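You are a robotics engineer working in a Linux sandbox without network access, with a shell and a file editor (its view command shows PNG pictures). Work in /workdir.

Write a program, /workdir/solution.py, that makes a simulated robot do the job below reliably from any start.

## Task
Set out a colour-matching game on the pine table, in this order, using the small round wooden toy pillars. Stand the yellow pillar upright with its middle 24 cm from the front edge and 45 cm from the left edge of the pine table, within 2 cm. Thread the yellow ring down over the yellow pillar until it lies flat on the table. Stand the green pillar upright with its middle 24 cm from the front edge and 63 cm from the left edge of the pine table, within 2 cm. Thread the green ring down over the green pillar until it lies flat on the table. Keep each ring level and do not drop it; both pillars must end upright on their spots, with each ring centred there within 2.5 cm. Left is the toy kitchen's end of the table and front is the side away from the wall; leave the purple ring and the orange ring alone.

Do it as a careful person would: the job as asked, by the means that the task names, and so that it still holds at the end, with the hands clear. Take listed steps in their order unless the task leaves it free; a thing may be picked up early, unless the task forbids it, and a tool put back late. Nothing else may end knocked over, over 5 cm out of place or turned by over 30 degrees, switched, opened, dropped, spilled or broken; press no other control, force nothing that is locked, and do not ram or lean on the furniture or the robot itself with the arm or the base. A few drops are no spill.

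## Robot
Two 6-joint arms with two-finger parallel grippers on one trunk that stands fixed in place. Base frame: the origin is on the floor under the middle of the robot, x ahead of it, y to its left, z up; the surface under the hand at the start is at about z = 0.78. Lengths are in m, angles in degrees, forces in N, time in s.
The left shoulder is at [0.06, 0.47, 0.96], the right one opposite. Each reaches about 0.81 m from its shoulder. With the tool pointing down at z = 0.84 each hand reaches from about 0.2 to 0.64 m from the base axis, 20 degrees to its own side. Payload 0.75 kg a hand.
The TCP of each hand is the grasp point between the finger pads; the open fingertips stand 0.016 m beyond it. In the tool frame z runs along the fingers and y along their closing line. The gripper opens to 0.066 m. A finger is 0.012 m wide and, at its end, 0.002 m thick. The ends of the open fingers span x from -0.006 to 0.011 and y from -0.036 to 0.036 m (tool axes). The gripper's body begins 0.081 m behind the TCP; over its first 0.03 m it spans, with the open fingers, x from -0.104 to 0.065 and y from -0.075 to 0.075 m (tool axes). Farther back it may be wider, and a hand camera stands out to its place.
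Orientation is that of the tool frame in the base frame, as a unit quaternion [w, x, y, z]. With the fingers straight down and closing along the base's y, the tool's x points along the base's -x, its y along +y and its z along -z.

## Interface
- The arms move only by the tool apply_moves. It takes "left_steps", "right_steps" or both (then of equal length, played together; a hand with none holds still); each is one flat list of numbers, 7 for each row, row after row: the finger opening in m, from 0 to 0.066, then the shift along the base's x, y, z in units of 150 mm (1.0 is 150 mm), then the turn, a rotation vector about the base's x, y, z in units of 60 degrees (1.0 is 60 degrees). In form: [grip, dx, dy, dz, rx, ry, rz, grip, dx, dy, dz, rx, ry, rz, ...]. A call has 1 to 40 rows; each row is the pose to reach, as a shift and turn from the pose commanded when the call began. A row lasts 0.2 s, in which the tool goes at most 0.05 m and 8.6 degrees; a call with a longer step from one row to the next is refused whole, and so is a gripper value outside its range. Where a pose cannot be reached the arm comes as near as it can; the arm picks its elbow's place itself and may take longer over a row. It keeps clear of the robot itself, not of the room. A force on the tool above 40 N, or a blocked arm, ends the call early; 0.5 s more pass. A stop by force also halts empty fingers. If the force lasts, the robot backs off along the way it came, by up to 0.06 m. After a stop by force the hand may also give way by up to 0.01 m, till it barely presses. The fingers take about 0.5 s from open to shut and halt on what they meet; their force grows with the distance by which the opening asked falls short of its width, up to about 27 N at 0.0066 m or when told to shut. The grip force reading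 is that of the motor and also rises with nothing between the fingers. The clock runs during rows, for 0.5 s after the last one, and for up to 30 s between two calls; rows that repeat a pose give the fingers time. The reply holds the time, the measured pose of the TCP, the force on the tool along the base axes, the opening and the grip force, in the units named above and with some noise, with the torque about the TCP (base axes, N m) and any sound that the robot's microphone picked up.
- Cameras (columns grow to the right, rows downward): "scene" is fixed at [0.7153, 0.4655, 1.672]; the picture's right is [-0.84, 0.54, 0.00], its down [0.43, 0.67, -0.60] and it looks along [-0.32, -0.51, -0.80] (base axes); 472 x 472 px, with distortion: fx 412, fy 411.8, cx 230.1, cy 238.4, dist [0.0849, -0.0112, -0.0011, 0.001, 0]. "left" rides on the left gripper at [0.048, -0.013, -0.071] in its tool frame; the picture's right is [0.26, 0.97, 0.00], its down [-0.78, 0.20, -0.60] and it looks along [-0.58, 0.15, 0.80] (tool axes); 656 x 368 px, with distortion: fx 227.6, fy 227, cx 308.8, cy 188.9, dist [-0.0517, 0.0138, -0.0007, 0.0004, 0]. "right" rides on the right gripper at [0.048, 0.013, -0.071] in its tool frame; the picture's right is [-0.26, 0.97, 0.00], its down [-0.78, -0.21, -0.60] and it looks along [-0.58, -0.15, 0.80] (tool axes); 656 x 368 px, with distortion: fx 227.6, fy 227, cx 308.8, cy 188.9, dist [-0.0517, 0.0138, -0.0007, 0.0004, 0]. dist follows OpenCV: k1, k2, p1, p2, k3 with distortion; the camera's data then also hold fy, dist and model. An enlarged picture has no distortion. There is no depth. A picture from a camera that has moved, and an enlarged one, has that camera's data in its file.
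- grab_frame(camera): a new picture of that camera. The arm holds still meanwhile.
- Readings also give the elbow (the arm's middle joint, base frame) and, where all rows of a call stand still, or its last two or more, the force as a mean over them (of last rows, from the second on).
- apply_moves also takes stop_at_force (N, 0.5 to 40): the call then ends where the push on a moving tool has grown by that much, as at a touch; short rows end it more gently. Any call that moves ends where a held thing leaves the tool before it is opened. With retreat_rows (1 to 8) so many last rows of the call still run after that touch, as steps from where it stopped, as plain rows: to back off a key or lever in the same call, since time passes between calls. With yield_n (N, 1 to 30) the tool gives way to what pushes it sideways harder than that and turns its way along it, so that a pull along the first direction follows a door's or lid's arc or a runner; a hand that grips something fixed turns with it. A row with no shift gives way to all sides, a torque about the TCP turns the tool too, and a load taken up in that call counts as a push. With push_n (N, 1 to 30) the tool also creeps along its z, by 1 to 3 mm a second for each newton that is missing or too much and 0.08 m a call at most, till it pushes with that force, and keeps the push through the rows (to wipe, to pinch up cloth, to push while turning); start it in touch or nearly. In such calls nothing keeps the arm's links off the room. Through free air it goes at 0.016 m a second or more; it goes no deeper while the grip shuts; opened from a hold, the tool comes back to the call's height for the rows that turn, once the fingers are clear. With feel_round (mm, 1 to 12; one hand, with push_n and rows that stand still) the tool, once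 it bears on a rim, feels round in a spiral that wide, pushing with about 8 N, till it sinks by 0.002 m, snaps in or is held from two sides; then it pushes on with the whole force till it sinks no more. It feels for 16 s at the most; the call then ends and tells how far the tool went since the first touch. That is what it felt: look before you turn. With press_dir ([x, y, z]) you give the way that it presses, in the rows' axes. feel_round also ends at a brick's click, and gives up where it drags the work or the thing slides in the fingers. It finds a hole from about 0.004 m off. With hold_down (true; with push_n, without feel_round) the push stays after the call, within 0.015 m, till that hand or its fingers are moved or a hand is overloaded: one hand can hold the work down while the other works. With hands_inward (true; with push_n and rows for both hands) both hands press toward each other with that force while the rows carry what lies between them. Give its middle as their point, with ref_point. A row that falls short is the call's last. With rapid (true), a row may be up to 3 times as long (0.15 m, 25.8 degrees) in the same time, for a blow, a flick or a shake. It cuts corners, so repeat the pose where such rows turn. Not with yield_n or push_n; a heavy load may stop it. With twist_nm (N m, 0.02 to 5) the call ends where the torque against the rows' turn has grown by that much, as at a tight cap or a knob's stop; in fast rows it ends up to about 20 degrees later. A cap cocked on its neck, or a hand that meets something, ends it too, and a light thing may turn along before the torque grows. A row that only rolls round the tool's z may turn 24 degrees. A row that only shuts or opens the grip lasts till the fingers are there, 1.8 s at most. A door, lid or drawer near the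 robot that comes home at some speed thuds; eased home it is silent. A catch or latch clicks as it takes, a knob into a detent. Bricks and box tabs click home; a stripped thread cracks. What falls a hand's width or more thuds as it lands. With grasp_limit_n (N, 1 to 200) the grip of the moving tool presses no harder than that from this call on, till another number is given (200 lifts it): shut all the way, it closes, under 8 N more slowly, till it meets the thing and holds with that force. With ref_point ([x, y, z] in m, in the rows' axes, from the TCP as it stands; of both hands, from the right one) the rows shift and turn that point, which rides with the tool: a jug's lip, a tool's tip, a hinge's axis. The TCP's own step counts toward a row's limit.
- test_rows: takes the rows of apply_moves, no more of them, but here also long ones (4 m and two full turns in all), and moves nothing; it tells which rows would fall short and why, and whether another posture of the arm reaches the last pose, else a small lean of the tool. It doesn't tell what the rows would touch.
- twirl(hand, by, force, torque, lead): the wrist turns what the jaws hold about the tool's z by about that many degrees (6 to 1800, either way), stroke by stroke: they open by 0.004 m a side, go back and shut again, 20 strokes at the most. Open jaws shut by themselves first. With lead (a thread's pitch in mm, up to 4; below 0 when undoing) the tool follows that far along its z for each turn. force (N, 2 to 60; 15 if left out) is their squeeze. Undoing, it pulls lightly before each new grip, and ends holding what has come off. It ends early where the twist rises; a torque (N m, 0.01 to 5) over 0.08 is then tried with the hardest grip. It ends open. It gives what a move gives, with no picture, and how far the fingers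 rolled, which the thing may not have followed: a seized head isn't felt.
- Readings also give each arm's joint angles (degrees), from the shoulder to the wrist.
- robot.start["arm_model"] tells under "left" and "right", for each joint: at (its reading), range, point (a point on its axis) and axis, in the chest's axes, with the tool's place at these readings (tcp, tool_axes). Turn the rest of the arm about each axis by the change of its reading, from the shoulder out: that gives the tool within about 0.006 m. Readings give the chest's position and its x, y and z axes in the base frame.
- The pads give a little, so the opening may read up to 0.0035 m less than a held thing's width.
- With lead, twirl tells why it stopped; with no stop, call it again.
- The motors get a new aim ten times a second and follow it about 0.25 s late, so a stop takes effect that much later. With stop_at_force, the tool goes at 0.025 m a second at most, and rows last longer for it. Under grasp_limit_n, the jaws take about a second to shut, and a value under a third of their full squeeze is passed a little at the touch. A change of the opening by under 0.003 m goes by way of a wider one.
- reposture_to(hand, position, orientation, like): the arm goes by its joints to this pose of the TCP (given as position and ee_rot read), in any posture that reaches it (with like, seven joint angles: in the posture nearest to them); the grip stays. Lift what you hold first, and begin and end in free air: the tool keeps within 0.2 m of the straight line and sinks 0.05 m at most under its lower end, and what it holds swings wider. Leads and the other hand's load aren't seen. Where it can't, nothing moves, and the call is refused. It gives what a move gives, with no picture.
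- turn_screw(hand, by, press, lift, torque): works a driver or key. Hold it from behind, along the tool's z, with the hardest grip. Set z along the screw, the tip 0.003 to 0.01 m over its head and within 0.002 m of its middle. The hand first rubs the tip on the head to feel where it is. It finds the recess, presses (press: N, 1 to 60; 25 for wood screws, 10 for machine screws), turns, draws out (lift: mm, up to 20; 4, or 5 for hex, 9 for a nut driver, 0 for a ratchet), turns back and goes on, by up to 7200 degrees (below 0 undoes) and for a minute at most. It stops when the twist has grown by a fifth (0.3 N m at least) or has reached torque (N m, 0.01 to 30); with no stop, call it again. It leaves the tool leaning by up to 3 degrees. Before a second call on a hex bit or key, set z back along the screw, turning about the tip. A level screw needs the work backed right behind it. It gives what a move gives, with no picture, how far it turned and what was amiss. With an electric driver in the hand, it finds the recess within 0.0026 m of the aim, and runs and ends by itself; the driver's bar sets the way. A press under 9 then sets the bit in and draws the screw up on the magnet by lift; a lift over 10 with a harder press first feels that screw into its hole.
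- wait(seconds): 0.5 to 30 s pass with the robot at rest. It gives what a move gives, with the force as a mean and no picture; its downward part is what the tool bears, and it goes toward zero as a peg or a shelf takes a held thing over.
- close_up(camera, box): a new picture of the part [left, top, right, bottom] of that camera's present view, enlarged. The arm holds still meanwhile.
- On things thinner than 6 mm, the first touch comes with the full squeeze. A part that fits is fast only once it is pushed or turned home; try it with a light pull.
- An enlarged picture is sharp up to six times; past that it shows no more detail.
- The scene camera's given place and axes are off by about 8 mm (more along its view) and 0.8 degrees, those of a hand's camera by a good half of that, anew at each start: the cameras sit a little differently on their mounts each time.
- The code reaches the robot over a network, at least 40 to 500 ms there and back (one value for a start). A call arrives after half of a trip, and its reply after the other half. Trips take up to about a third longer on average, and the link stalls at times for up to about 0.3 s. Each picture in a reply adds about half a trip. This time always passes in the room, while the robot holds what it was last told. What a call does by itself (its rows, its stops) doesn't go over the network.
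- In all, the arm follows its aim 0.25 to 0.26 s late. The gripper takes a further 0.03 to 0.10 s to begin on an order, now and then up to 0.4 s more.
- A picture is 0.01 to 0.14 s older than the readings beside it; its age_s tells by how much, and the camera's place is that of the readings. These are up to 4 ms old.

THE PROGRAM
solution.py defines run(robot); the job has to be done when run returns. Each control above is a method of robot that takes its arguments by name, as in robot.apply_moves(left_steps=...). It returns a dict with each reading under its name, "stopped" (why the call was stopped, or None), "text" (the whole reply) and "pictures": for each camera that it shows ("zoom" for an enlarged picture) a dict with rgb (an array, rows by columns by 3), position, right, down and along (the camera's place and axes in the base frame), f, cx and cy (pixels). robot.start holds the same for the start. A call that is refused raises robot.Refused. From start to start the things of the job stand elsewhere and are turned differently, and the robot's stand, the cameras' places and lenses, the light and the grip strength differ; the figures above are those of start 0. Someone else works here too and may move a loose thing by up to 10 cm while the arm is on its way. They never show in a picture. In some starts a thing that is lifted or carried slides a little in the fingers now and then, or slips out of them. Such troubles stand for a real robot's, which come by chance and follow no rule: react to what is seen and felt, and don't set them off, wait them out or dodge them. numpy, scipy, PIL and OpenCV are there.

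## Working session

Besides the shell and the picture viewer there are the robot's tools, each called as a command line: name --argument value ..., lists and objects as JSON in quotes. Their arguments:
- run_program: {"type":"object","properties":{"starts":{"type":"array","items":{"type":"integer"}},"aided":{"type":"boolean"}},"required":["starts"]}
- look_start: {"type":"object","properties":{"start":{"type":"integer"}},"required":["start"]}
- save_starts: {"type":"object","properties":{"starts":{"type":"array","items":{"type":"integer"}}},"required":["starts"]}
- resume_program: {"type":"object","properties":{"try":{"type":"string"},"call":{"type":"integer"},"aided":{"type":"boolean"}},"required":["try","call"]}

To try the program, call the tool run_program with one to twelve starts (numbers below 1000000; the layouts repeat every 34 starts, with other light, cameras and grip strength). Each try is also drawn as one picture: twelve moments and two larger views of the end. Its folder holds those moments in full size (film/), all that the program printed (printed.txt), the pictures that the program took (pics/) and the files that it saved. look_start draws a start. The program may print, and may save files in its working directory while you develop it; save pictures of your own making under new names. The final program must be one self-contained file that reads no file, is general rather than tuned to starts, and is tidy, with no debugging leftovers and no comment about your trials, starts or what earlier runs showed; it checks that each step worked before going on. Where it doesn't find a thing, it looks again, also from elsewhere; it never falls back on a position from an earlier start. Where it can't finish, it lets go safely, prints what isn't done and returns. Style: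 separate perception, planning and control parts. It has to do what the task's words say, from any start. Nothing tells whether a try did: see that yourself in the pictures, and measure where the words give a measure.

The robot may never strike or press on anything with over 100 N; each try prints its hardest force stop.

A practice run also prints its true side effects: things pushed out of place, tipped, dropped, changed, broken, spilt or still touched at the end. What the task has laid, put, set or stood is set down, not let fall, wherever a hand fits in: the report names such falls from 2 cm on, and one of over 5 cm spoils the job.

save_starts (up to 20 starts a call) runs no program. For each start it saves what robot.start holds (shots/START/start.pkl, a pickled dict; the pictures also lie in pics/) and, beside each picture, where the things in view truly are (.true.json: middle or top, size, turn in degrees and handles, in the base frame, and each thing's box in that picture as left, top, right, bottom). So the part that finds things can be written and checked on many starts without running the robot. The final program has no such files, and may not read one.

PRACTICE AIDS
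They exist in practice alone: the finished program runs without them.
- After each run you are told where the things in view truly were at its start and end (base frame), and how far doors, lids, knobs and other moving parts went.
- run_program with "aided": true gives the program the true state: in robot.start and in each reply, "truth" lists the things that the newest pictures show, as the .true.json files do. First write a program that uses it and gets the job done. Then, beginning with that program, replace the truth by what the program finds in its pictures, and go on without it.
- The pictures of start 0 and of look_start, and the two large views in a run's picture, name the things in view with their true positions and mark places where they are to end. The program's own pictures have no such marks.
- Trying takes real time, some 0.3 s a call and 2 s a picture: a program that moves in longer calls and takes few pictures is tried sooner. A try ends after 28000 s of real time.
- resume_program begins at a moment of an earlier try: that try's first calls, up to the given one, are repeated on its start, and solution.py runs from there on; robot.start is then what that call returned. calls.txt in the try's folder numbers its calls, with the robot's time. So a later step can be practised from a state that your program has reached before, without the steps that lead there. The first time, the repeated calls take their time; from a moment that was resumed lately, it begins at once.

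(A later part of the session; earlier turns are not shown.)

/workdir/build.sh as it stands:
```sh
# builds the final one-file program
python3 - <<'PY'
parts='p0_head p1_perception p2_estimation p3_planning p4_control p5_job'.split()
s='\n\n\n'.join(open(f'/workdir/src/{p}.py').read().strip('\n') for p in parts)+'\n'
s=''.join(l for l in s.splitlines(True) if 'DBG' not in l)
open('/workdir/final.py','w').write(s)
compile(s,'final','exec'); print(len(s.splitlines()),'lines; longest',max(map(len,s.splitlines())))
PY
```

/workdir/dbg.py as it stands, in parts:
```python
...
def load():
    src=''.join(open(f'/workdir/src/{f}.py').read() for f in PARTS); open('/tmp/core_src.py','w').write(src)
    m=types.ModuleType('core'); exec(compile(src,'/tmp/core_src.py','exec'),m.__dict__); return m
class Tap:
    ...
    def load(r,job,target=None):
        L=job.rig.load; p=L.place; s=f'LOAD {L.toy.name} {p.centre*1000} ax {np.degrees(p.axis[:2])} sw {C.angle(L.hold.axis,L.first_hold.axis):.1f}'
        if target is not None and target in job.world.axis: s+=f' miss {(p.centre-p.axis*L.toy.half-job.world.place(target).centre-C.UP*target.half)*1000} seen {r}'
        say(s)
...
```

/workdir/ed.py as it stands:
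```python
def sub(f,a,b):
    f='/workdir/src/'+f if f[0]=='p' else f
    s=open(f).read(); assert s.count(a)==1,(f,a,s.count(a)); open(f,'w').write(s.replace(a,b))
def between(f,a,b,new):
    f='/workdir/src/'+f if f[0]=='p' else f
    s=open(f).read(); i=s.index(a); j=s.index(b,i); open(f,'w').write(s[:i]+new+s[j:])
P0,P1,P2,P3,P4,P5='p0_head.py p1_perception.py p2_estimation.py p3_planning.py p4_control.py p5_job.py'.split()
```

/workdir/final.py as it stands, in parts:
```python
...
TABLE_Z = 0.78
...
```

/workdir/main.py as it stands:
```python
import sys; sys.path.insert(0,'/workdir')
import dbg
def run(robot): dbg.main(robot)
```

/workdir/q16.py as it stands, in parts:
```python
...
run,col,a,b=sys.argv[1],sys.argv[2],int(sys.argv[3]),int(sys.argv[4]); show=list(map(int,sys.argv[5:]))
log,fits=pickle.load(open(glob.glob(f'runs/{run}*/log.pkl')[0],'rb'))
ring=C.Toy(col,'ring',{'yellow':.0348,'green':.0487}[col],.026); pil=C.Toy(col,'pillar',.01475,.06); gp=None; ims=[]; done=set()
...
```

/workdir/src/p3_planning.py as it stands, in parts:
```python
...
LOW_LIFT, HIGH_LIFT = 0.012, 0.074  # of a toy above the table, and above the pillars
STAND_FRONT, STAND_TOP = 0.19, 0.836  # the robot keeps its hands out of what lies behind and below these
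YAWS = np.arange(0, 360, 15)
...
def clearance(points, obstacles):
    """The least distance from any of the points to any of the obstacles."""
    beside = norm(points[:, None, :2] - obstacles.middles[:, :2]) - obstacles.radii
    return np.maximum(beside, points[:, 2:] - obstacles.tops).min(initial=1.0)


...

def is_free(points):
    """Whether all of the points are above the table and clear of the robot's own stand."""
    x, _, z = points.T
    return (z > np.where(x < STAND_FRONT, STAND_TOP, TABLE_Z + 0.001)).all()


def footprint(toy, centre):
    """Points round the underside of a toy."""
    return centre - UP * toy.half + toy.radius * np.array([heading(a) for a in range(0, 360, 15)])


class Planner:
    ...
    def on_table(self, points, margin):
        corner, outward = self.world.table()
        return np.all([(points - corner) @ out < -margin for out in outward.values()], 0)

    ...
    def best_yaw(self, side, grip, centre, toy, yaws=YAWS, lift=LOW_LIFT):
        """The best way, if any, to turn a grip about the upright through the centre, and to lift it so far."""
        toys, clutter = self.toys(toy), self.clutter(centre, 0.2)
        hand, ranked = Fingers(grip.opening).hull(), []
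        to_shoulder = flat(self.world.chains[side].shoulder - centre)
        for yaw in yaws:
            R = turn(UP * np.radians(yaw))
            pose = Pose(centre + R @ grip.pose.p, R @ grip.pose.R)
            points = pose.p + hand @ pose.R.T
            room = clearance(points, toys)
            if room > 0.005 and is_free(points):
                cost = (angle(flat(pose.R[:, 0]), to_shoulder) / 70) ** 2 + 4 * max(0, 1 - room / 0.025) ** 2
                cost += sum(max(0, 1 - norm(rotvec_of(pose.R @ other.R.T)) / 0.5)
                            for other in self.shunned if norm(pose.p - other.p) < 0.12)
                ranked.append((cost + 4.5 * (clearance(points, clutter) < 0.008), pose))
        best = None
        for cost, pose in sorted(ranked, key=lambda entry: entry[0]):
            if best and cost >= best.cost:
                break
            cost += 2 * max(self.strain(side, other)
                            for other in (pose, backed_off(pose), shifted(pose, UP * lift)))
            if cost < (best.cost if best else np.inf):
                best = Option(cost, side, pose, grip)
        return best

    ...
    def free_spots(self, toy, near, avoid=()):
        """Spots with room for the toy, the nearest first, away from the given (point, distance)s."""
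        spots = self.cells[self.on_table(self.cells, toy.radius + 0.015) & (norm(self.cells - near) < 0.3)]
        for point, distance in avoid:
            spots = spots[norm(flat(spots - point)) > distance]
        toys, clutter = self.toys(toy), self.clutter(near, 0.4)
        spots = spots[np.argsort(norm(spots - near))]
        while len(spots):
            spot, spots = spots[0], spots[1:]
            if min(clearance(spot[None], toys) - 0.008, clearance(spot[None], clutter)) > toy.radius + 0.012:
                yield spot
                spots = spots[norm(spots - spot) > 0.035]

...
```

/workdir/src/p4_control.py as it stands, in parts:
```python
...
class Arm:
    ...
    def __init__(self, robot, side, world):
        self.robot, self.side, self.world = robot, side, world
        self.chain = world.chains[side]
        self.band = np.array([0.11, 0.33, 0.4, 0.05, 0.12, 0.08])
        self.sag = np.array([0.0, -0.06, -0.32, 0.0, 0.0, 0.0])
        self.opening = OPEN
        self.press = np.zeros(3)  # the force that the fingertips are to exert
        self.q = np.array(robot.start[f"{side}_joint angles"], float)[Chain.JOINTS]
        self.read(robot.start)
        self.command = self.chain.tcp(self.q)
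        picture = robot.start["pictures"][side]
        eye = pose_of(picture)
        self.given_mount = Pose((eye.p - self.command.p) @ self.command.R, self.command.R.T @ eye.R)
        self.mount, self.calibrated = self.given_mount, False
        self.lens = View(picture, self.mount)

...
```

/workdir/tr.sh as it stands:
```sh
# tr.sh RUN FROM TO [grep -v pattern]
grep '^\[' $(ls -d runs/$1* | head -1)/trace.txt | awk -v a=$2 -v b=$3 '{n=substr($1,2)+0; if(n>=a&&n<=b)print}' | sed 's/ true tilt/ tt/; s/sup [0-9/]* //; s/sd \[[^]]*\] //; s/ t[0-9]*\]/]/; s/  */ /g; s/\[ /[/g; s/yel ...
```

run_program --starts '[13,21,26]' --aided true

```text
start 13: the program ran to its end; ended at 393 s after 252 calls; force stops 0; side effects: none; picture: runs/051_start13/film.png
truly, at the start (base frame, m): toy pillar middle [0.295, 0.106, 0.81], turned 116.0 degrees; pine table top [0.42, -0.245, 0.78], turned -90.0 degrees; stacking ring middle [0.424, 0.214, 0.793], turned -99.0 degrees; toy pillar middle [0.314, -0.003, 0.81], turned 157.0 degrees; stacking ring middle [0.294, -0.189, 0.793], turned 152.0 degrees; letter block X middle [0.397, -0.35, 0.799], turned -90.0 degrees; letter block V middle [0.467, -0.333, 0.799], turned -90.0 degrees; board book middle [0.557, -0.3, 0.788], turned -90.0 degrees; letter block W middle [0.297, -0.43, 0.799], turned -90.0 degrees; letter block Y middle [0.417, -0.43, 0.799], turned -90.0 degrees; letter block I middle [0.729, -0.105, 0.803], turned -92.0 degrees; letter block E middle [0.729, -0.047, 0.803], turned -95.0 degrees; letter block M middle [0.729, -0.159, 0.803], turned -90.0 degrees; letter block A middle [0.729, 0.014, 0.803], turned -87.0 degrees; letter block R middle [0.729, -0.218, 0.803], turned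 -96.0 degrees
truly, at the end (base frame, m): toy pillar middle [0.428, 0.119, 0.81], turned 1.0 degrees; pine table top [0.42, -0.245, 0.78], turned -90.0 degrees; stacking ring middle [0.427, 0.119, 0.793], turned -123.0 degrees; toy pillar middle [0.314, -0.003, 0.81], turned 157.0 degrees; stacking ring middle [0.294, -0.189, 0.793], turned 152.0 degrees; letter block X middle [0.397, -0.35, 0.799], turned -90.0 degrees; letter block V middle [0.467, -0.333, 0.799], turned -90.0 degrees; board book middle [0.557, -0.3, 0.788], turned -90.0 degrees; toy car middle [0.629, 0.46, 0.802], turned -60.0 degrees; letter block W middle [0.297, -0.43, 0.799], turned -90.0 degrees
pushed toward 87 [([0.348, 0.171, 0.795], 90), ([0.314, -0.003, 0.81], 0)]
Setback the yellow pillar is not where it was
stand OK after 3
thread OK after 1
slide OK after 1
dips hh+ calls 252 time 392.3 cpu 77

start 21: the program ran to its end; ended at 436 s after 229 calls; force stops 0; side effects: toy pillar tipped; picture: runs/051_start21/film.png
truly, at the start (base frame, m): toy pillar middle [0.325, 0.081, 0.81], turned 167.0 degrees; pine table top [0.42, -0.295, 0.78], turned -90.0 degrees; stacking ring middle [0.244, 0.179, 0.793], turned -9.0 degrees; toy pillar middle [0.329, -0.011, 0.81], turned -50.0 degrees; stacking ring middle [0.288, -0.259, 0.793], turned -12.0 degrees; letter block X middle [0.438, -0.4, 0.799], turned -90.0 degrees
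truly, at the end (base frame, m): toy pillar middle [0.427, 0.069, 0.81], turned 159.0 degrees; pine table top [0.42, -0.295, 0.78], turned -90.0 degrees; stacking ring middle [0.426, 0.069, 0.793], turned 35.0 degrees; toy pillar middle [0.329, -0.011, 0.81], turned -50.0 degrees; stacking ring middle [0.288, -0.259, 0.793], turned -12.0 degrees; letter block X middle [0.438, -0.4, 0.799], turned -90.0 degrees; letter block V middle [0.508, -0.383, 0.799], turned -90.0 degrees; toy car middle [0.629, 0.41, 0.802], turned -60.0 degrees; board book middle [0.598, -0.35, 0.788], turned -90.0 degrees
pushed toward 129 [([0.353, 0.116, 0.795], 90), ([0.329, -0.011, 0.81], 0)]
Setback the yellow pillar is not where it was
stand OK after 3
thread OK after 1
slide OK after 1
dips hhhh+ calls 230 time 435.1 cpu 75

start 26: the program ran to its end; ended at 398 s after 224 calls; force stops 0; side effects: none; picture: runs/051_start26/film.png
truly, at the start (base frame, m): toy pillar middle [0.263, 0.106, 0.81], turned -138.0 degrees; pine table top [0.47, -0.245, 0.78], turned -90.0 degrees; stacking ring middle [0.427, 0.205, 0.793], turned 120.0 degrees; toy pillar middle [0.267, 0.028, 0.81], turned 71.0 degrees; stacking ring middle [0.343, -0.087, 0.793], turned 141.0 degrees; letter block V middle [0.44, -0.333, 0.799], turned -90.0 degrees; letter block X middle [0.37, -0.35, 0.799], turned -90.0 degrees; board book middle [0.53, -0.3, 0.788], turned -90.0 degrees; letter block Y middle [0.39, -0.43, 0.799], turned -90.0 degrees; letter block W middle [0.27, -0.43, 0.799], turned -90.0 degrees
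truly, at the end (base frame, m): toy pillar middle [0.476, 0.118, 0.81], turned -8.0 degrees; pine table top [0.47, -0.245, 0.78], turned -90.0 degrees; stacking ring middle [0.476, 0.119, 0.793], turned 116.0 degrees; toy pillar middle [0.267, 0.028, 0.81], turned 71.0 degrees; stacking ring middle [0.343, -0.087, 0.793], turned 141.0 degrees; letter block V middle [0.44, -0.333, 0.799], turned -90.0 degrees; letter block X middle [0.37, -0.35, 0.799], turned -90.0 degrees; board book middle [0.53, -0.3, 0.788], turned -90.0 degrees; letter block Y middle [0.39, -0.43, 0.799], turned -90.0 degrees; letter block W middle [0.27, -0.43, 0.799], turned -90.0 degrees
pushed toward 116 [([0.384, 0.164, 0.795], 90), ([0.267, 0.028, 0.81], 0)]
stand OK after 2
Setback the yellow ring is not where it was
thread OK after 2
slide OK after 1
dips h+ calls 225 time 397.0 cpu 67
```

```bash
cd /workdir; for s in 13 21 26; do grep -B9 "SETBACK" runs/051_start$s/trace.txt | sed 's/ true tilt/ tt/; s/sup [0-9/]* //; s/sd \[[^]]*\] //; s/  */ /g' | cut -c1-170; echo; done; cat mz.py
```

```text
[125 t209] move r [ 221.9 -141.5 810. ] e [-23. -8. 22.6] r 1.3 w 54.0 F [ 2 4 -1]
[126 t209] see yellow pillar [ 221.5 -141.7 810.1] ax [ 0.2 -0.2] hue 0.72 sh 0.40 d [-0.4 -0.1 0.1] err [ 0. -2. 0.] tt 0
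[128 t211] move r [ 221.9 -141.6 810. ] e [-23. -7.8 22.6] r 1.3 w 54.0 F [ 1 3 -1]
[129 t213] move r [ 221.9 -141.6 810. ] e [-0. 1.3 6.9] r 0.7 w 54.0 F [ -2 -10 6]
[130 t215] move r [ 221.9 -141.6 810. ] e [-0.6 2.2 4.6] r 1.1 w 54.0 F [-2 -6 6]
[131 t215] see yellow pillar [ 201. -134.8 813.2] ax [ 4.7 -1.2] hue 0.62 sh 0.22 d [-20.8 6.8 3.2] err [-20. 5. 3.] tt 0
[131 t215] put yellow pillar
[131 t215] REJECTED
[132 t215] search right yellow pillar
[132 t215] SETBACK the yellow pillar is not where it was

[50 t88] edge front [ 192.7 232.4 195.1 -397.6] {'front': 4, 'left': 5} spot [387.6 96. ] 
[50 t88] == move_aside yellow pillar
[50 t88] == stand_up yellow pillar
[50 t88] == take yellow pillar
[51 t104] move l [384. 87.1 870. ] e [-0.2 -0.3 0.8] r 0.4 w 54.1 F [-20 26 -4] | r [ 300. -399.5 1000. ] e [ 2.2 3.7 -0.2] r 0.3 w 66.0 F [13 5 5]
[52 t104] see yellow pillar [361.8 118.9 792.7] ax [-34.5 45.7] hue 1.00 sh 0.99 d [ 0.1 -0.5 -2.2] err [ 9. 3. -2.] tt 90
[53 t108] move l [374.4 100.7 824.8] e [-0.8 -0.7 0.5] r 0.4 w 54.1 F [ 19 -24 -3]
[54 t108] MISS yellow pillar
[55 t108] search left yellow pillar
[55 t108] SETBACK the yellow pillar is not where it was

[121 t225] see yellow pillar [450.1 115.5 805. ] ax [0.3 1.5] hue 1.00 sh 0.88 d [ 2.2 4.4 -5. ] err [ 5. 1. -5.] tt 0
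[121 t225] edge left [628.4 565.5 387.2 566.4] {'front': 10, 'left': 11} spot [448.8 110.2] 
[121 t225] == take yellow ring
[122 t231] move l [405.8 220.7 870. ] e [ 0.2 -1.2 0.1] r 0.3 w 65.4 F [-8 7 1] | r [ 300. -399.6 1000. ] e [ 2.6 0.4 -0.1] r 0.2 w 65.9 F [12 6 4]
[123 t231] see yellow ring [438.1 203.4 791.6] ax [0.8 0.2] hue 1.00 sh 0.79 d [ 1.4 0.5 -1.4] err [ 4. -3. -1.] tt 0
[123 t231] see yellow pillar [444. 115.7 814.3] ax [-0.1 -0.7] hue 0.00 sh 0.60 d [-4.1 4.3 4.3] err [-1. 1. 4.] tt 0
[124 t234] move l [411.2 217.7 821. ] e [ 0.3 -0.2 0.4] r 0.2 w 65.4 F [ 4 -2 6]
[125 t234] MISS yellow ring
[126 t234] search left yellow ring
[126 t234] SETBACK the yellow ring is not where it was

import sys,glob,cv2,numpy as np
run=glob.glob(f'runs/{sys.argv[1]}*')[0]; cols=int(sys.argv[2]); w=int(sys.argv[3]); ims=[]
for n in sys.argv[4:]:
    f=glob.glob(f'{run}/pics/{int(n):03d}_*.png')[0]; im=cv2.imread(f); s=w/max(im.shape[:2]); im=cv2.resize(im,None,fx=s,fy=s,interpolation=cv2.INTER_AREA)
    c=np.zeros((w,w,3),np.uint8); c[:im.shape[0],:im.shape[1]]=im; cv2.putText(c,n,(4,16),0,.6,(255,255,255),2); ims.append(c)
while len(ims)%cols: ims.append(np.zeros_like(ims[0]))
cv2.imwrite('view/m.png',np.vstack([np.hstack(ims[i:i+cols]) for i in range(0,len(ims),cols)]))
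```

```bash
cd /workdir; sh tr.sh 051_start13 100 127 | cut -c1-150; python3 mz.py 051_start26 2 420 123 125; cp view/m.png view/m1.png;  python3 mz.py 050_start26 2 420 103 105; cp view/m.png view/m2.png; python3 mz.py 051_start21 2 420 52 54; python3 -c "
import cv2,numpy as np
cv2.imwrite('view/m.png',np.hstack([cv2.imread('view/'+f)[:,420:] for f in ('m1.png','m2.png','m.png')]))"
```

```text
[102] move r [222. -141.5 810. ] e [-22.1 -7.4 23.2] r 1.3 w 54.0 F [2 4 -2]
[105] move r [222. -141.5 810. ] e [-22.2 -7.2 23.3] r 1.2 w 54.0 F [1 2 -1]
[106] see ypillar [221.9 -141.4 810.6] ax [-0. -0.1] hue 0.71 sh 0.46 d [-0.1 0.1 0.6] err [1. -1. 1.] tt 0
[109] move r [221.9 -141.5 810. ] e [-22.4 -7.4 22.8] r 1.3 w 54.0 F [2 2 0]
[112] move r [221.9 -141.5 810. ] e [-22.6 -7.3 22.8] r 1.3 w 54.0 F [2 3 -1]
[115] move r [221.9 -141.5 810. ] e [-22.8 -7.4 22.8] r 1.3 w 54.0 F [2 2 -1]
[116] see ypillar [221.6 -141.4 810.1] ax [0.2 -0.1] hue 0.71 sh 0.43 d [-0.3 0.1 0.1] err [1. -1. 0.] tt 0
[119] move r [221.9 -141.5 810. ] e [-22.9 -7.7 22.7] r 1.3 w 54.0 F [1 2 -1]
[122] move r [221.9 -141.5 810. ] e [-23. -7.8 22.6] r 1.4 w 54.0 F [0 3 -2]
[125] move r [221.9 -141.5 810. ] e [-23. -8. 22.6] r 1.3 w 54.0 F [2 4 -1]
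[126] see ypillar [221.5 -141.7 810.1] ax [0.2 -0.2] hue 0.72 sh 0.40 d [-0.4 -0.1 0.1] err [0. -2. 0.] tt 0Traceback (most recent call last):
  File "/workdir/mz.py", line 4, in <module>
    f=glob.glob(f'{run}/pics/{int(n):03d}_*.png')[0]; im=cv2.imread(f); s=w/max(im.shape[:2]); im=cv2.resize(im,None,fx=s,fy=s,interpolation=cv2.INTER_AREA)
      ~~~~~~~~~~~~~~~~~~~~~~~~~~~~~~~~~~~~~~~~~~~^^^
IndexError: list index out of range
Traceback (most recent call last):
  File "/workdir/mz.py", line 4, in <module>
    f=glob.glob(f'{run}/pics/{int(n):03d}_*.png')[0]; im=cv2.imread(f); s=w/max(im.shape[:2]); im=cv2.resize(im,None,fx=s,fy=s,interpolation=cv2.INTER_AREA)
      ~~~~~~~~~~~~~~~~~~~~~~~~~~~~~~~~~~~~~~~~~~~^^^
IndexError: list index out of range
Traceback (most recent call last):
  File "/workdir/mz.py", line 4, in <module>
    f=glob.glob(f'{run}/pics/{int(n):03d}_*.png')[0]; im=cv2.imread(f); s=w/max(im.shape[:2]); im=cv2.resize(im,None,fx=s,fy=s,interpolation=cv2.INTER_AREA)
      ~~~~~~~~~~~~~~~~~~~~~~~~~~~~~~~~~~~~~~~~~~~^^^
IndexError: list index out of range
```

View /workdir/view/m.png

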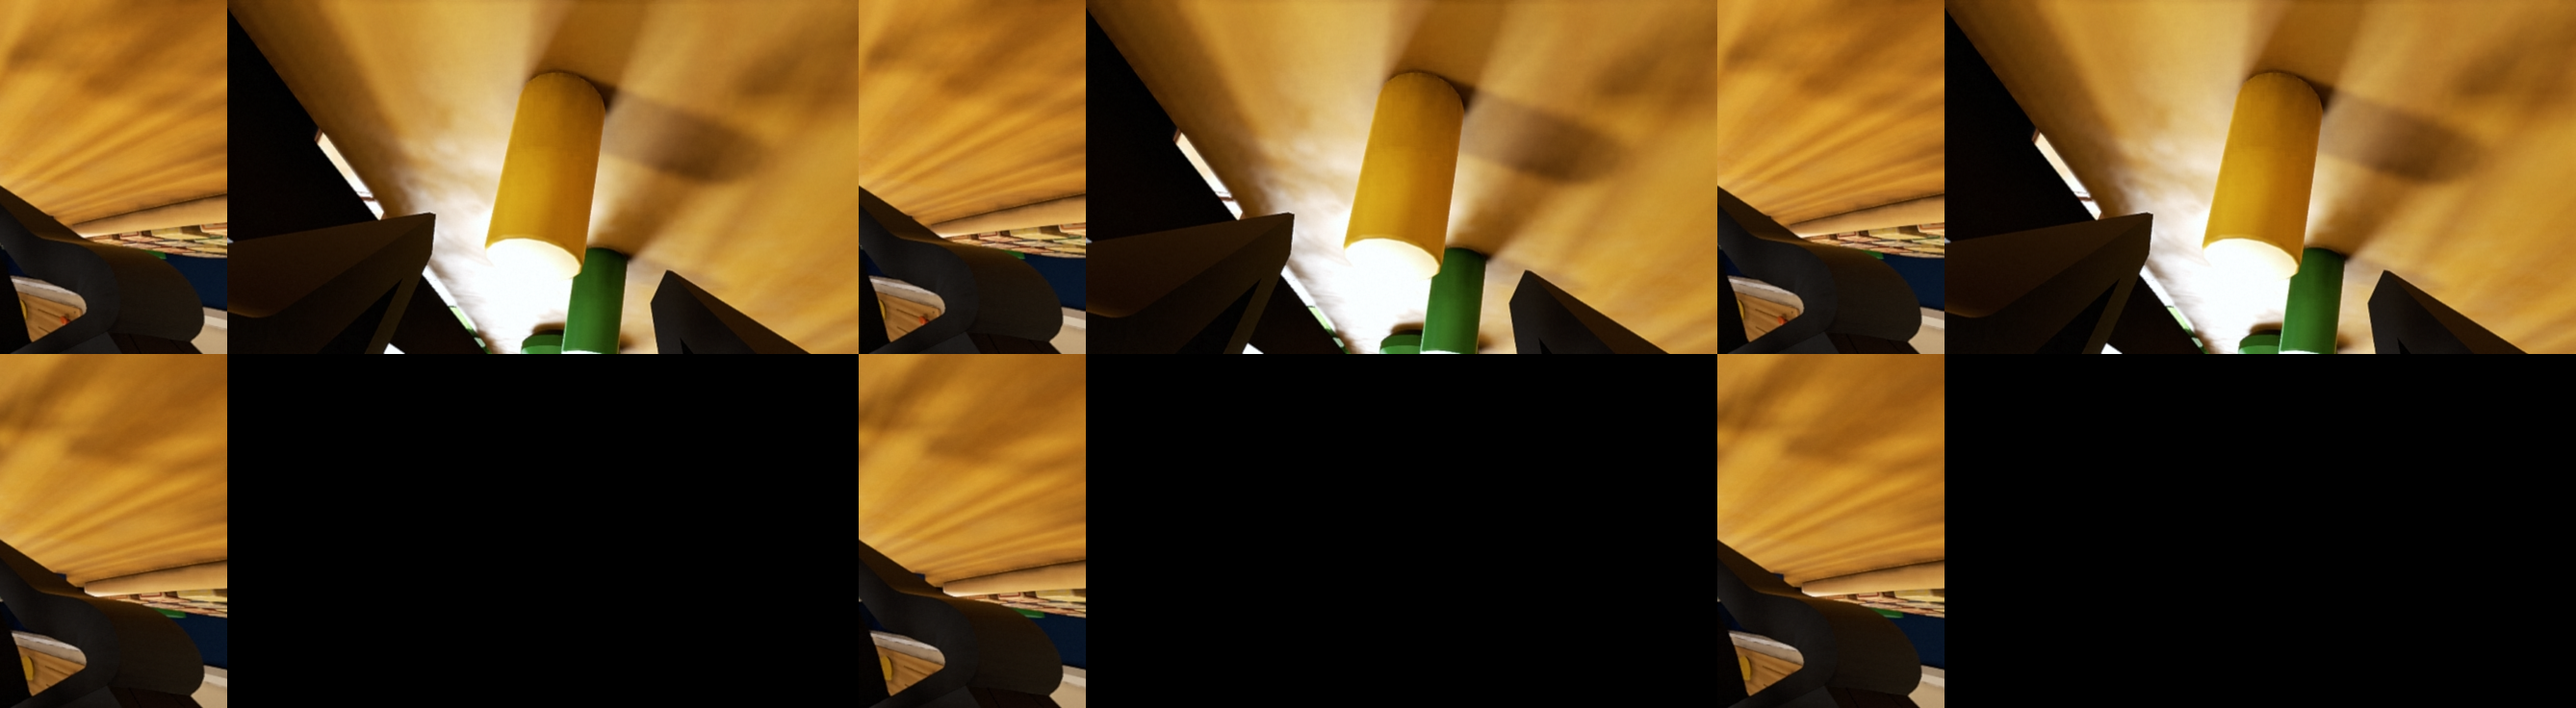

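```bash
cd /workdir; cat > ml.py <<'PY'
# ml.py WIDTH RUN:call ...
import sys,glob,cv2,pickle,numpy as np
w=int(sys.argv[1]); ims=[]
for a in sys.argv[2:]:
    run,n=a.split(':'); log,_=pickle.load(open(glob.glob(f'runs/{run}*/log.pkl')[0],'rb'))
    im=list(log[int(n)][2]['pictures'].values())[0]['rgb'][...,::-1]; s=w/max(im.shape[:2]); im=cv2.resize(im,None,fx=s,fy=s,interpolation=cv2.INTER_AREA)
    c=np.zeros((w*3//4,w,3),np.uint8); im=im[:w*3//4]; c[:im.shape[0],:im.shape[1]]=im; cv2.putText(c,a,(4,16),0,.5,(255,255,255),2); ims.append(c)
cv2.imwrite('view/m.png',np.hstack(ims))
PY
python3 ml.py 440 051_start26:125 050_start26:105 051_start21:54; python3 - <<'PY'
import pickle
log,_=pickle.load(open('/workdir/runs/051_start13/log.pkl','rb'))
for i in list(range(92,104))+[128,129,130]:
    n,k,r=log[i]; print(i,n,[v for key,v in r.items() if 'out of reach' in key],r.get('right_position'),r.get('right_joint angles'))
PY
```

```text
92 grab_frame [] None None
93 apply_moves [] [0.1623, -0.1327, 0.8789] [91.4, 9.2, 0.0, 123.1, -42.9, 54.5, 115.9]
94 grab_frame [] None None
95 apply_moves [] [0.171, -0.135, 0.8657] [89.9, 10.7, 0.0, 124.2, -44.5, 51.9, 116.9]
96 close_up [] None None
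97 apply_moves ["row 4 (row 4: the arm would meet the robot's body; short by 0.006 m and 0.0 degrees)"] [0.1809, -0.1362, 0.8487] [88.1, 13.2, 0.0, 125.0, -46.8, 48.8, 118.5]
98 reposture_to [] [0.181, -0.1363, 0.8484] [88.1, 13.2, 0.0, 125.0, -46.9, 48.8, 118.6]
99 reposture_to [] [0.1807, -0.1372, 0.8479] [88.1, 13.2, 0.0, 125.1, -46.6, 48.8, 118.6]
100 apply_moves ["row 1 (row 1: the arm would meet the robot's body; short by 0.004 m and 1.0 degrees)"] [0.1804, -0.1391, 0.846] [88.1, 13.2, 0.0, 125.5, -46.8, 48.4, 118.9]
101 reposture_to [] [0.1804, -0.1391, 0.8458] [88.1, 13.2, 0.0, 125.6, -46.8, 48.4, 118.9]
102 reposture_to [] [0.1801, -0.1395, 0.8456] [88.0, 13.2, 0.0, 125.6, -46.7, 48.4, 118.8]
103 apply_moves ["row 1 (row 1: the arm would meet the robot's body; short by 0.003 m and 0.0 degrees)"] [0.1801, -0.1392, 0.8458] [88.1, 13.2, 0.0, 125.6, -46.9, 48.4, 119.3]
128 reposture_to [] [0.1792, -0.1401, 0.8455] [88.3, 13.1, 0.0, 125.8, -46.9, 48.5, 119.3]
129 apply_moves [] [0.2014, -0.1309, 0.8297] [84.7, 16.5, 0.0, 125.3, -52.2, 43.9, 122.0]
130 apply_moves [] [0.2008, -0.13, 0.8274] [84.7, 16.9, 0.0, 125.1, -52.3, 43.5, 122.5]
```

View /workdir/view/m.png

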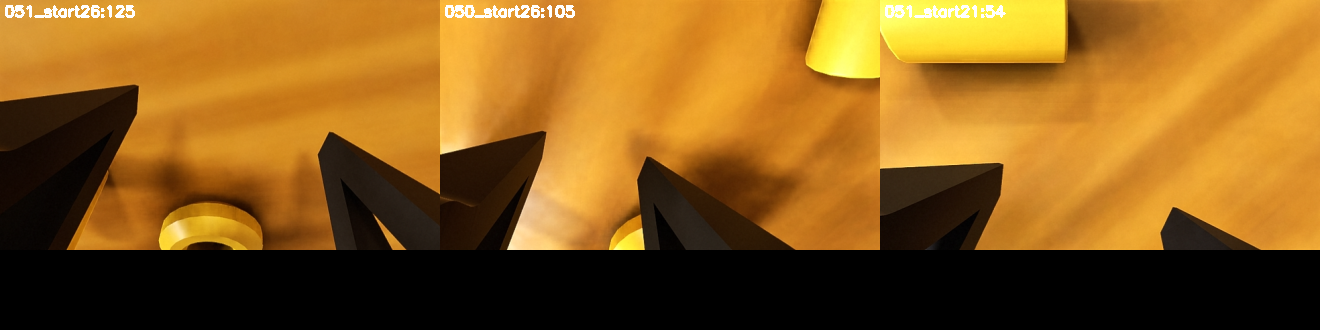

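```bash
cd /workdir; python3 - <<'PY'
from ed import *
between(P3,'def is_free(points)','def footprint','''def stand_clearance(points):
    """The least distance from any of the points to the robot's own stand."""
    return np.maximum(points[:, 0] - STAND_FRONT, points[:, 2] - STAND_TOP).min()


''')
sub(P3,'STAND_FRONT, STAND_TOP = 0.19, 0.836','STAND_FRONT, STAND_TOP = 0.185, 0.83')
sub(P3,'''            room = clearance(points, toys)
            if room > 0.005 and is_free(points):''','''            room = min(clearance(points, toys), stand_clearance(points))
            if room > 0.005 and points[:, 2].min() > TABLE_Z + 0.001:''')
sub(P3,'self.on_table(self.cells, toy.radius + 0.015)','self.on_table(self.cells, toy.radius + 0.03)')
PY
sh build.sh; cp -r src src_v9; cp main.py solution.py
```

```text
1888 lines; longest 119
```

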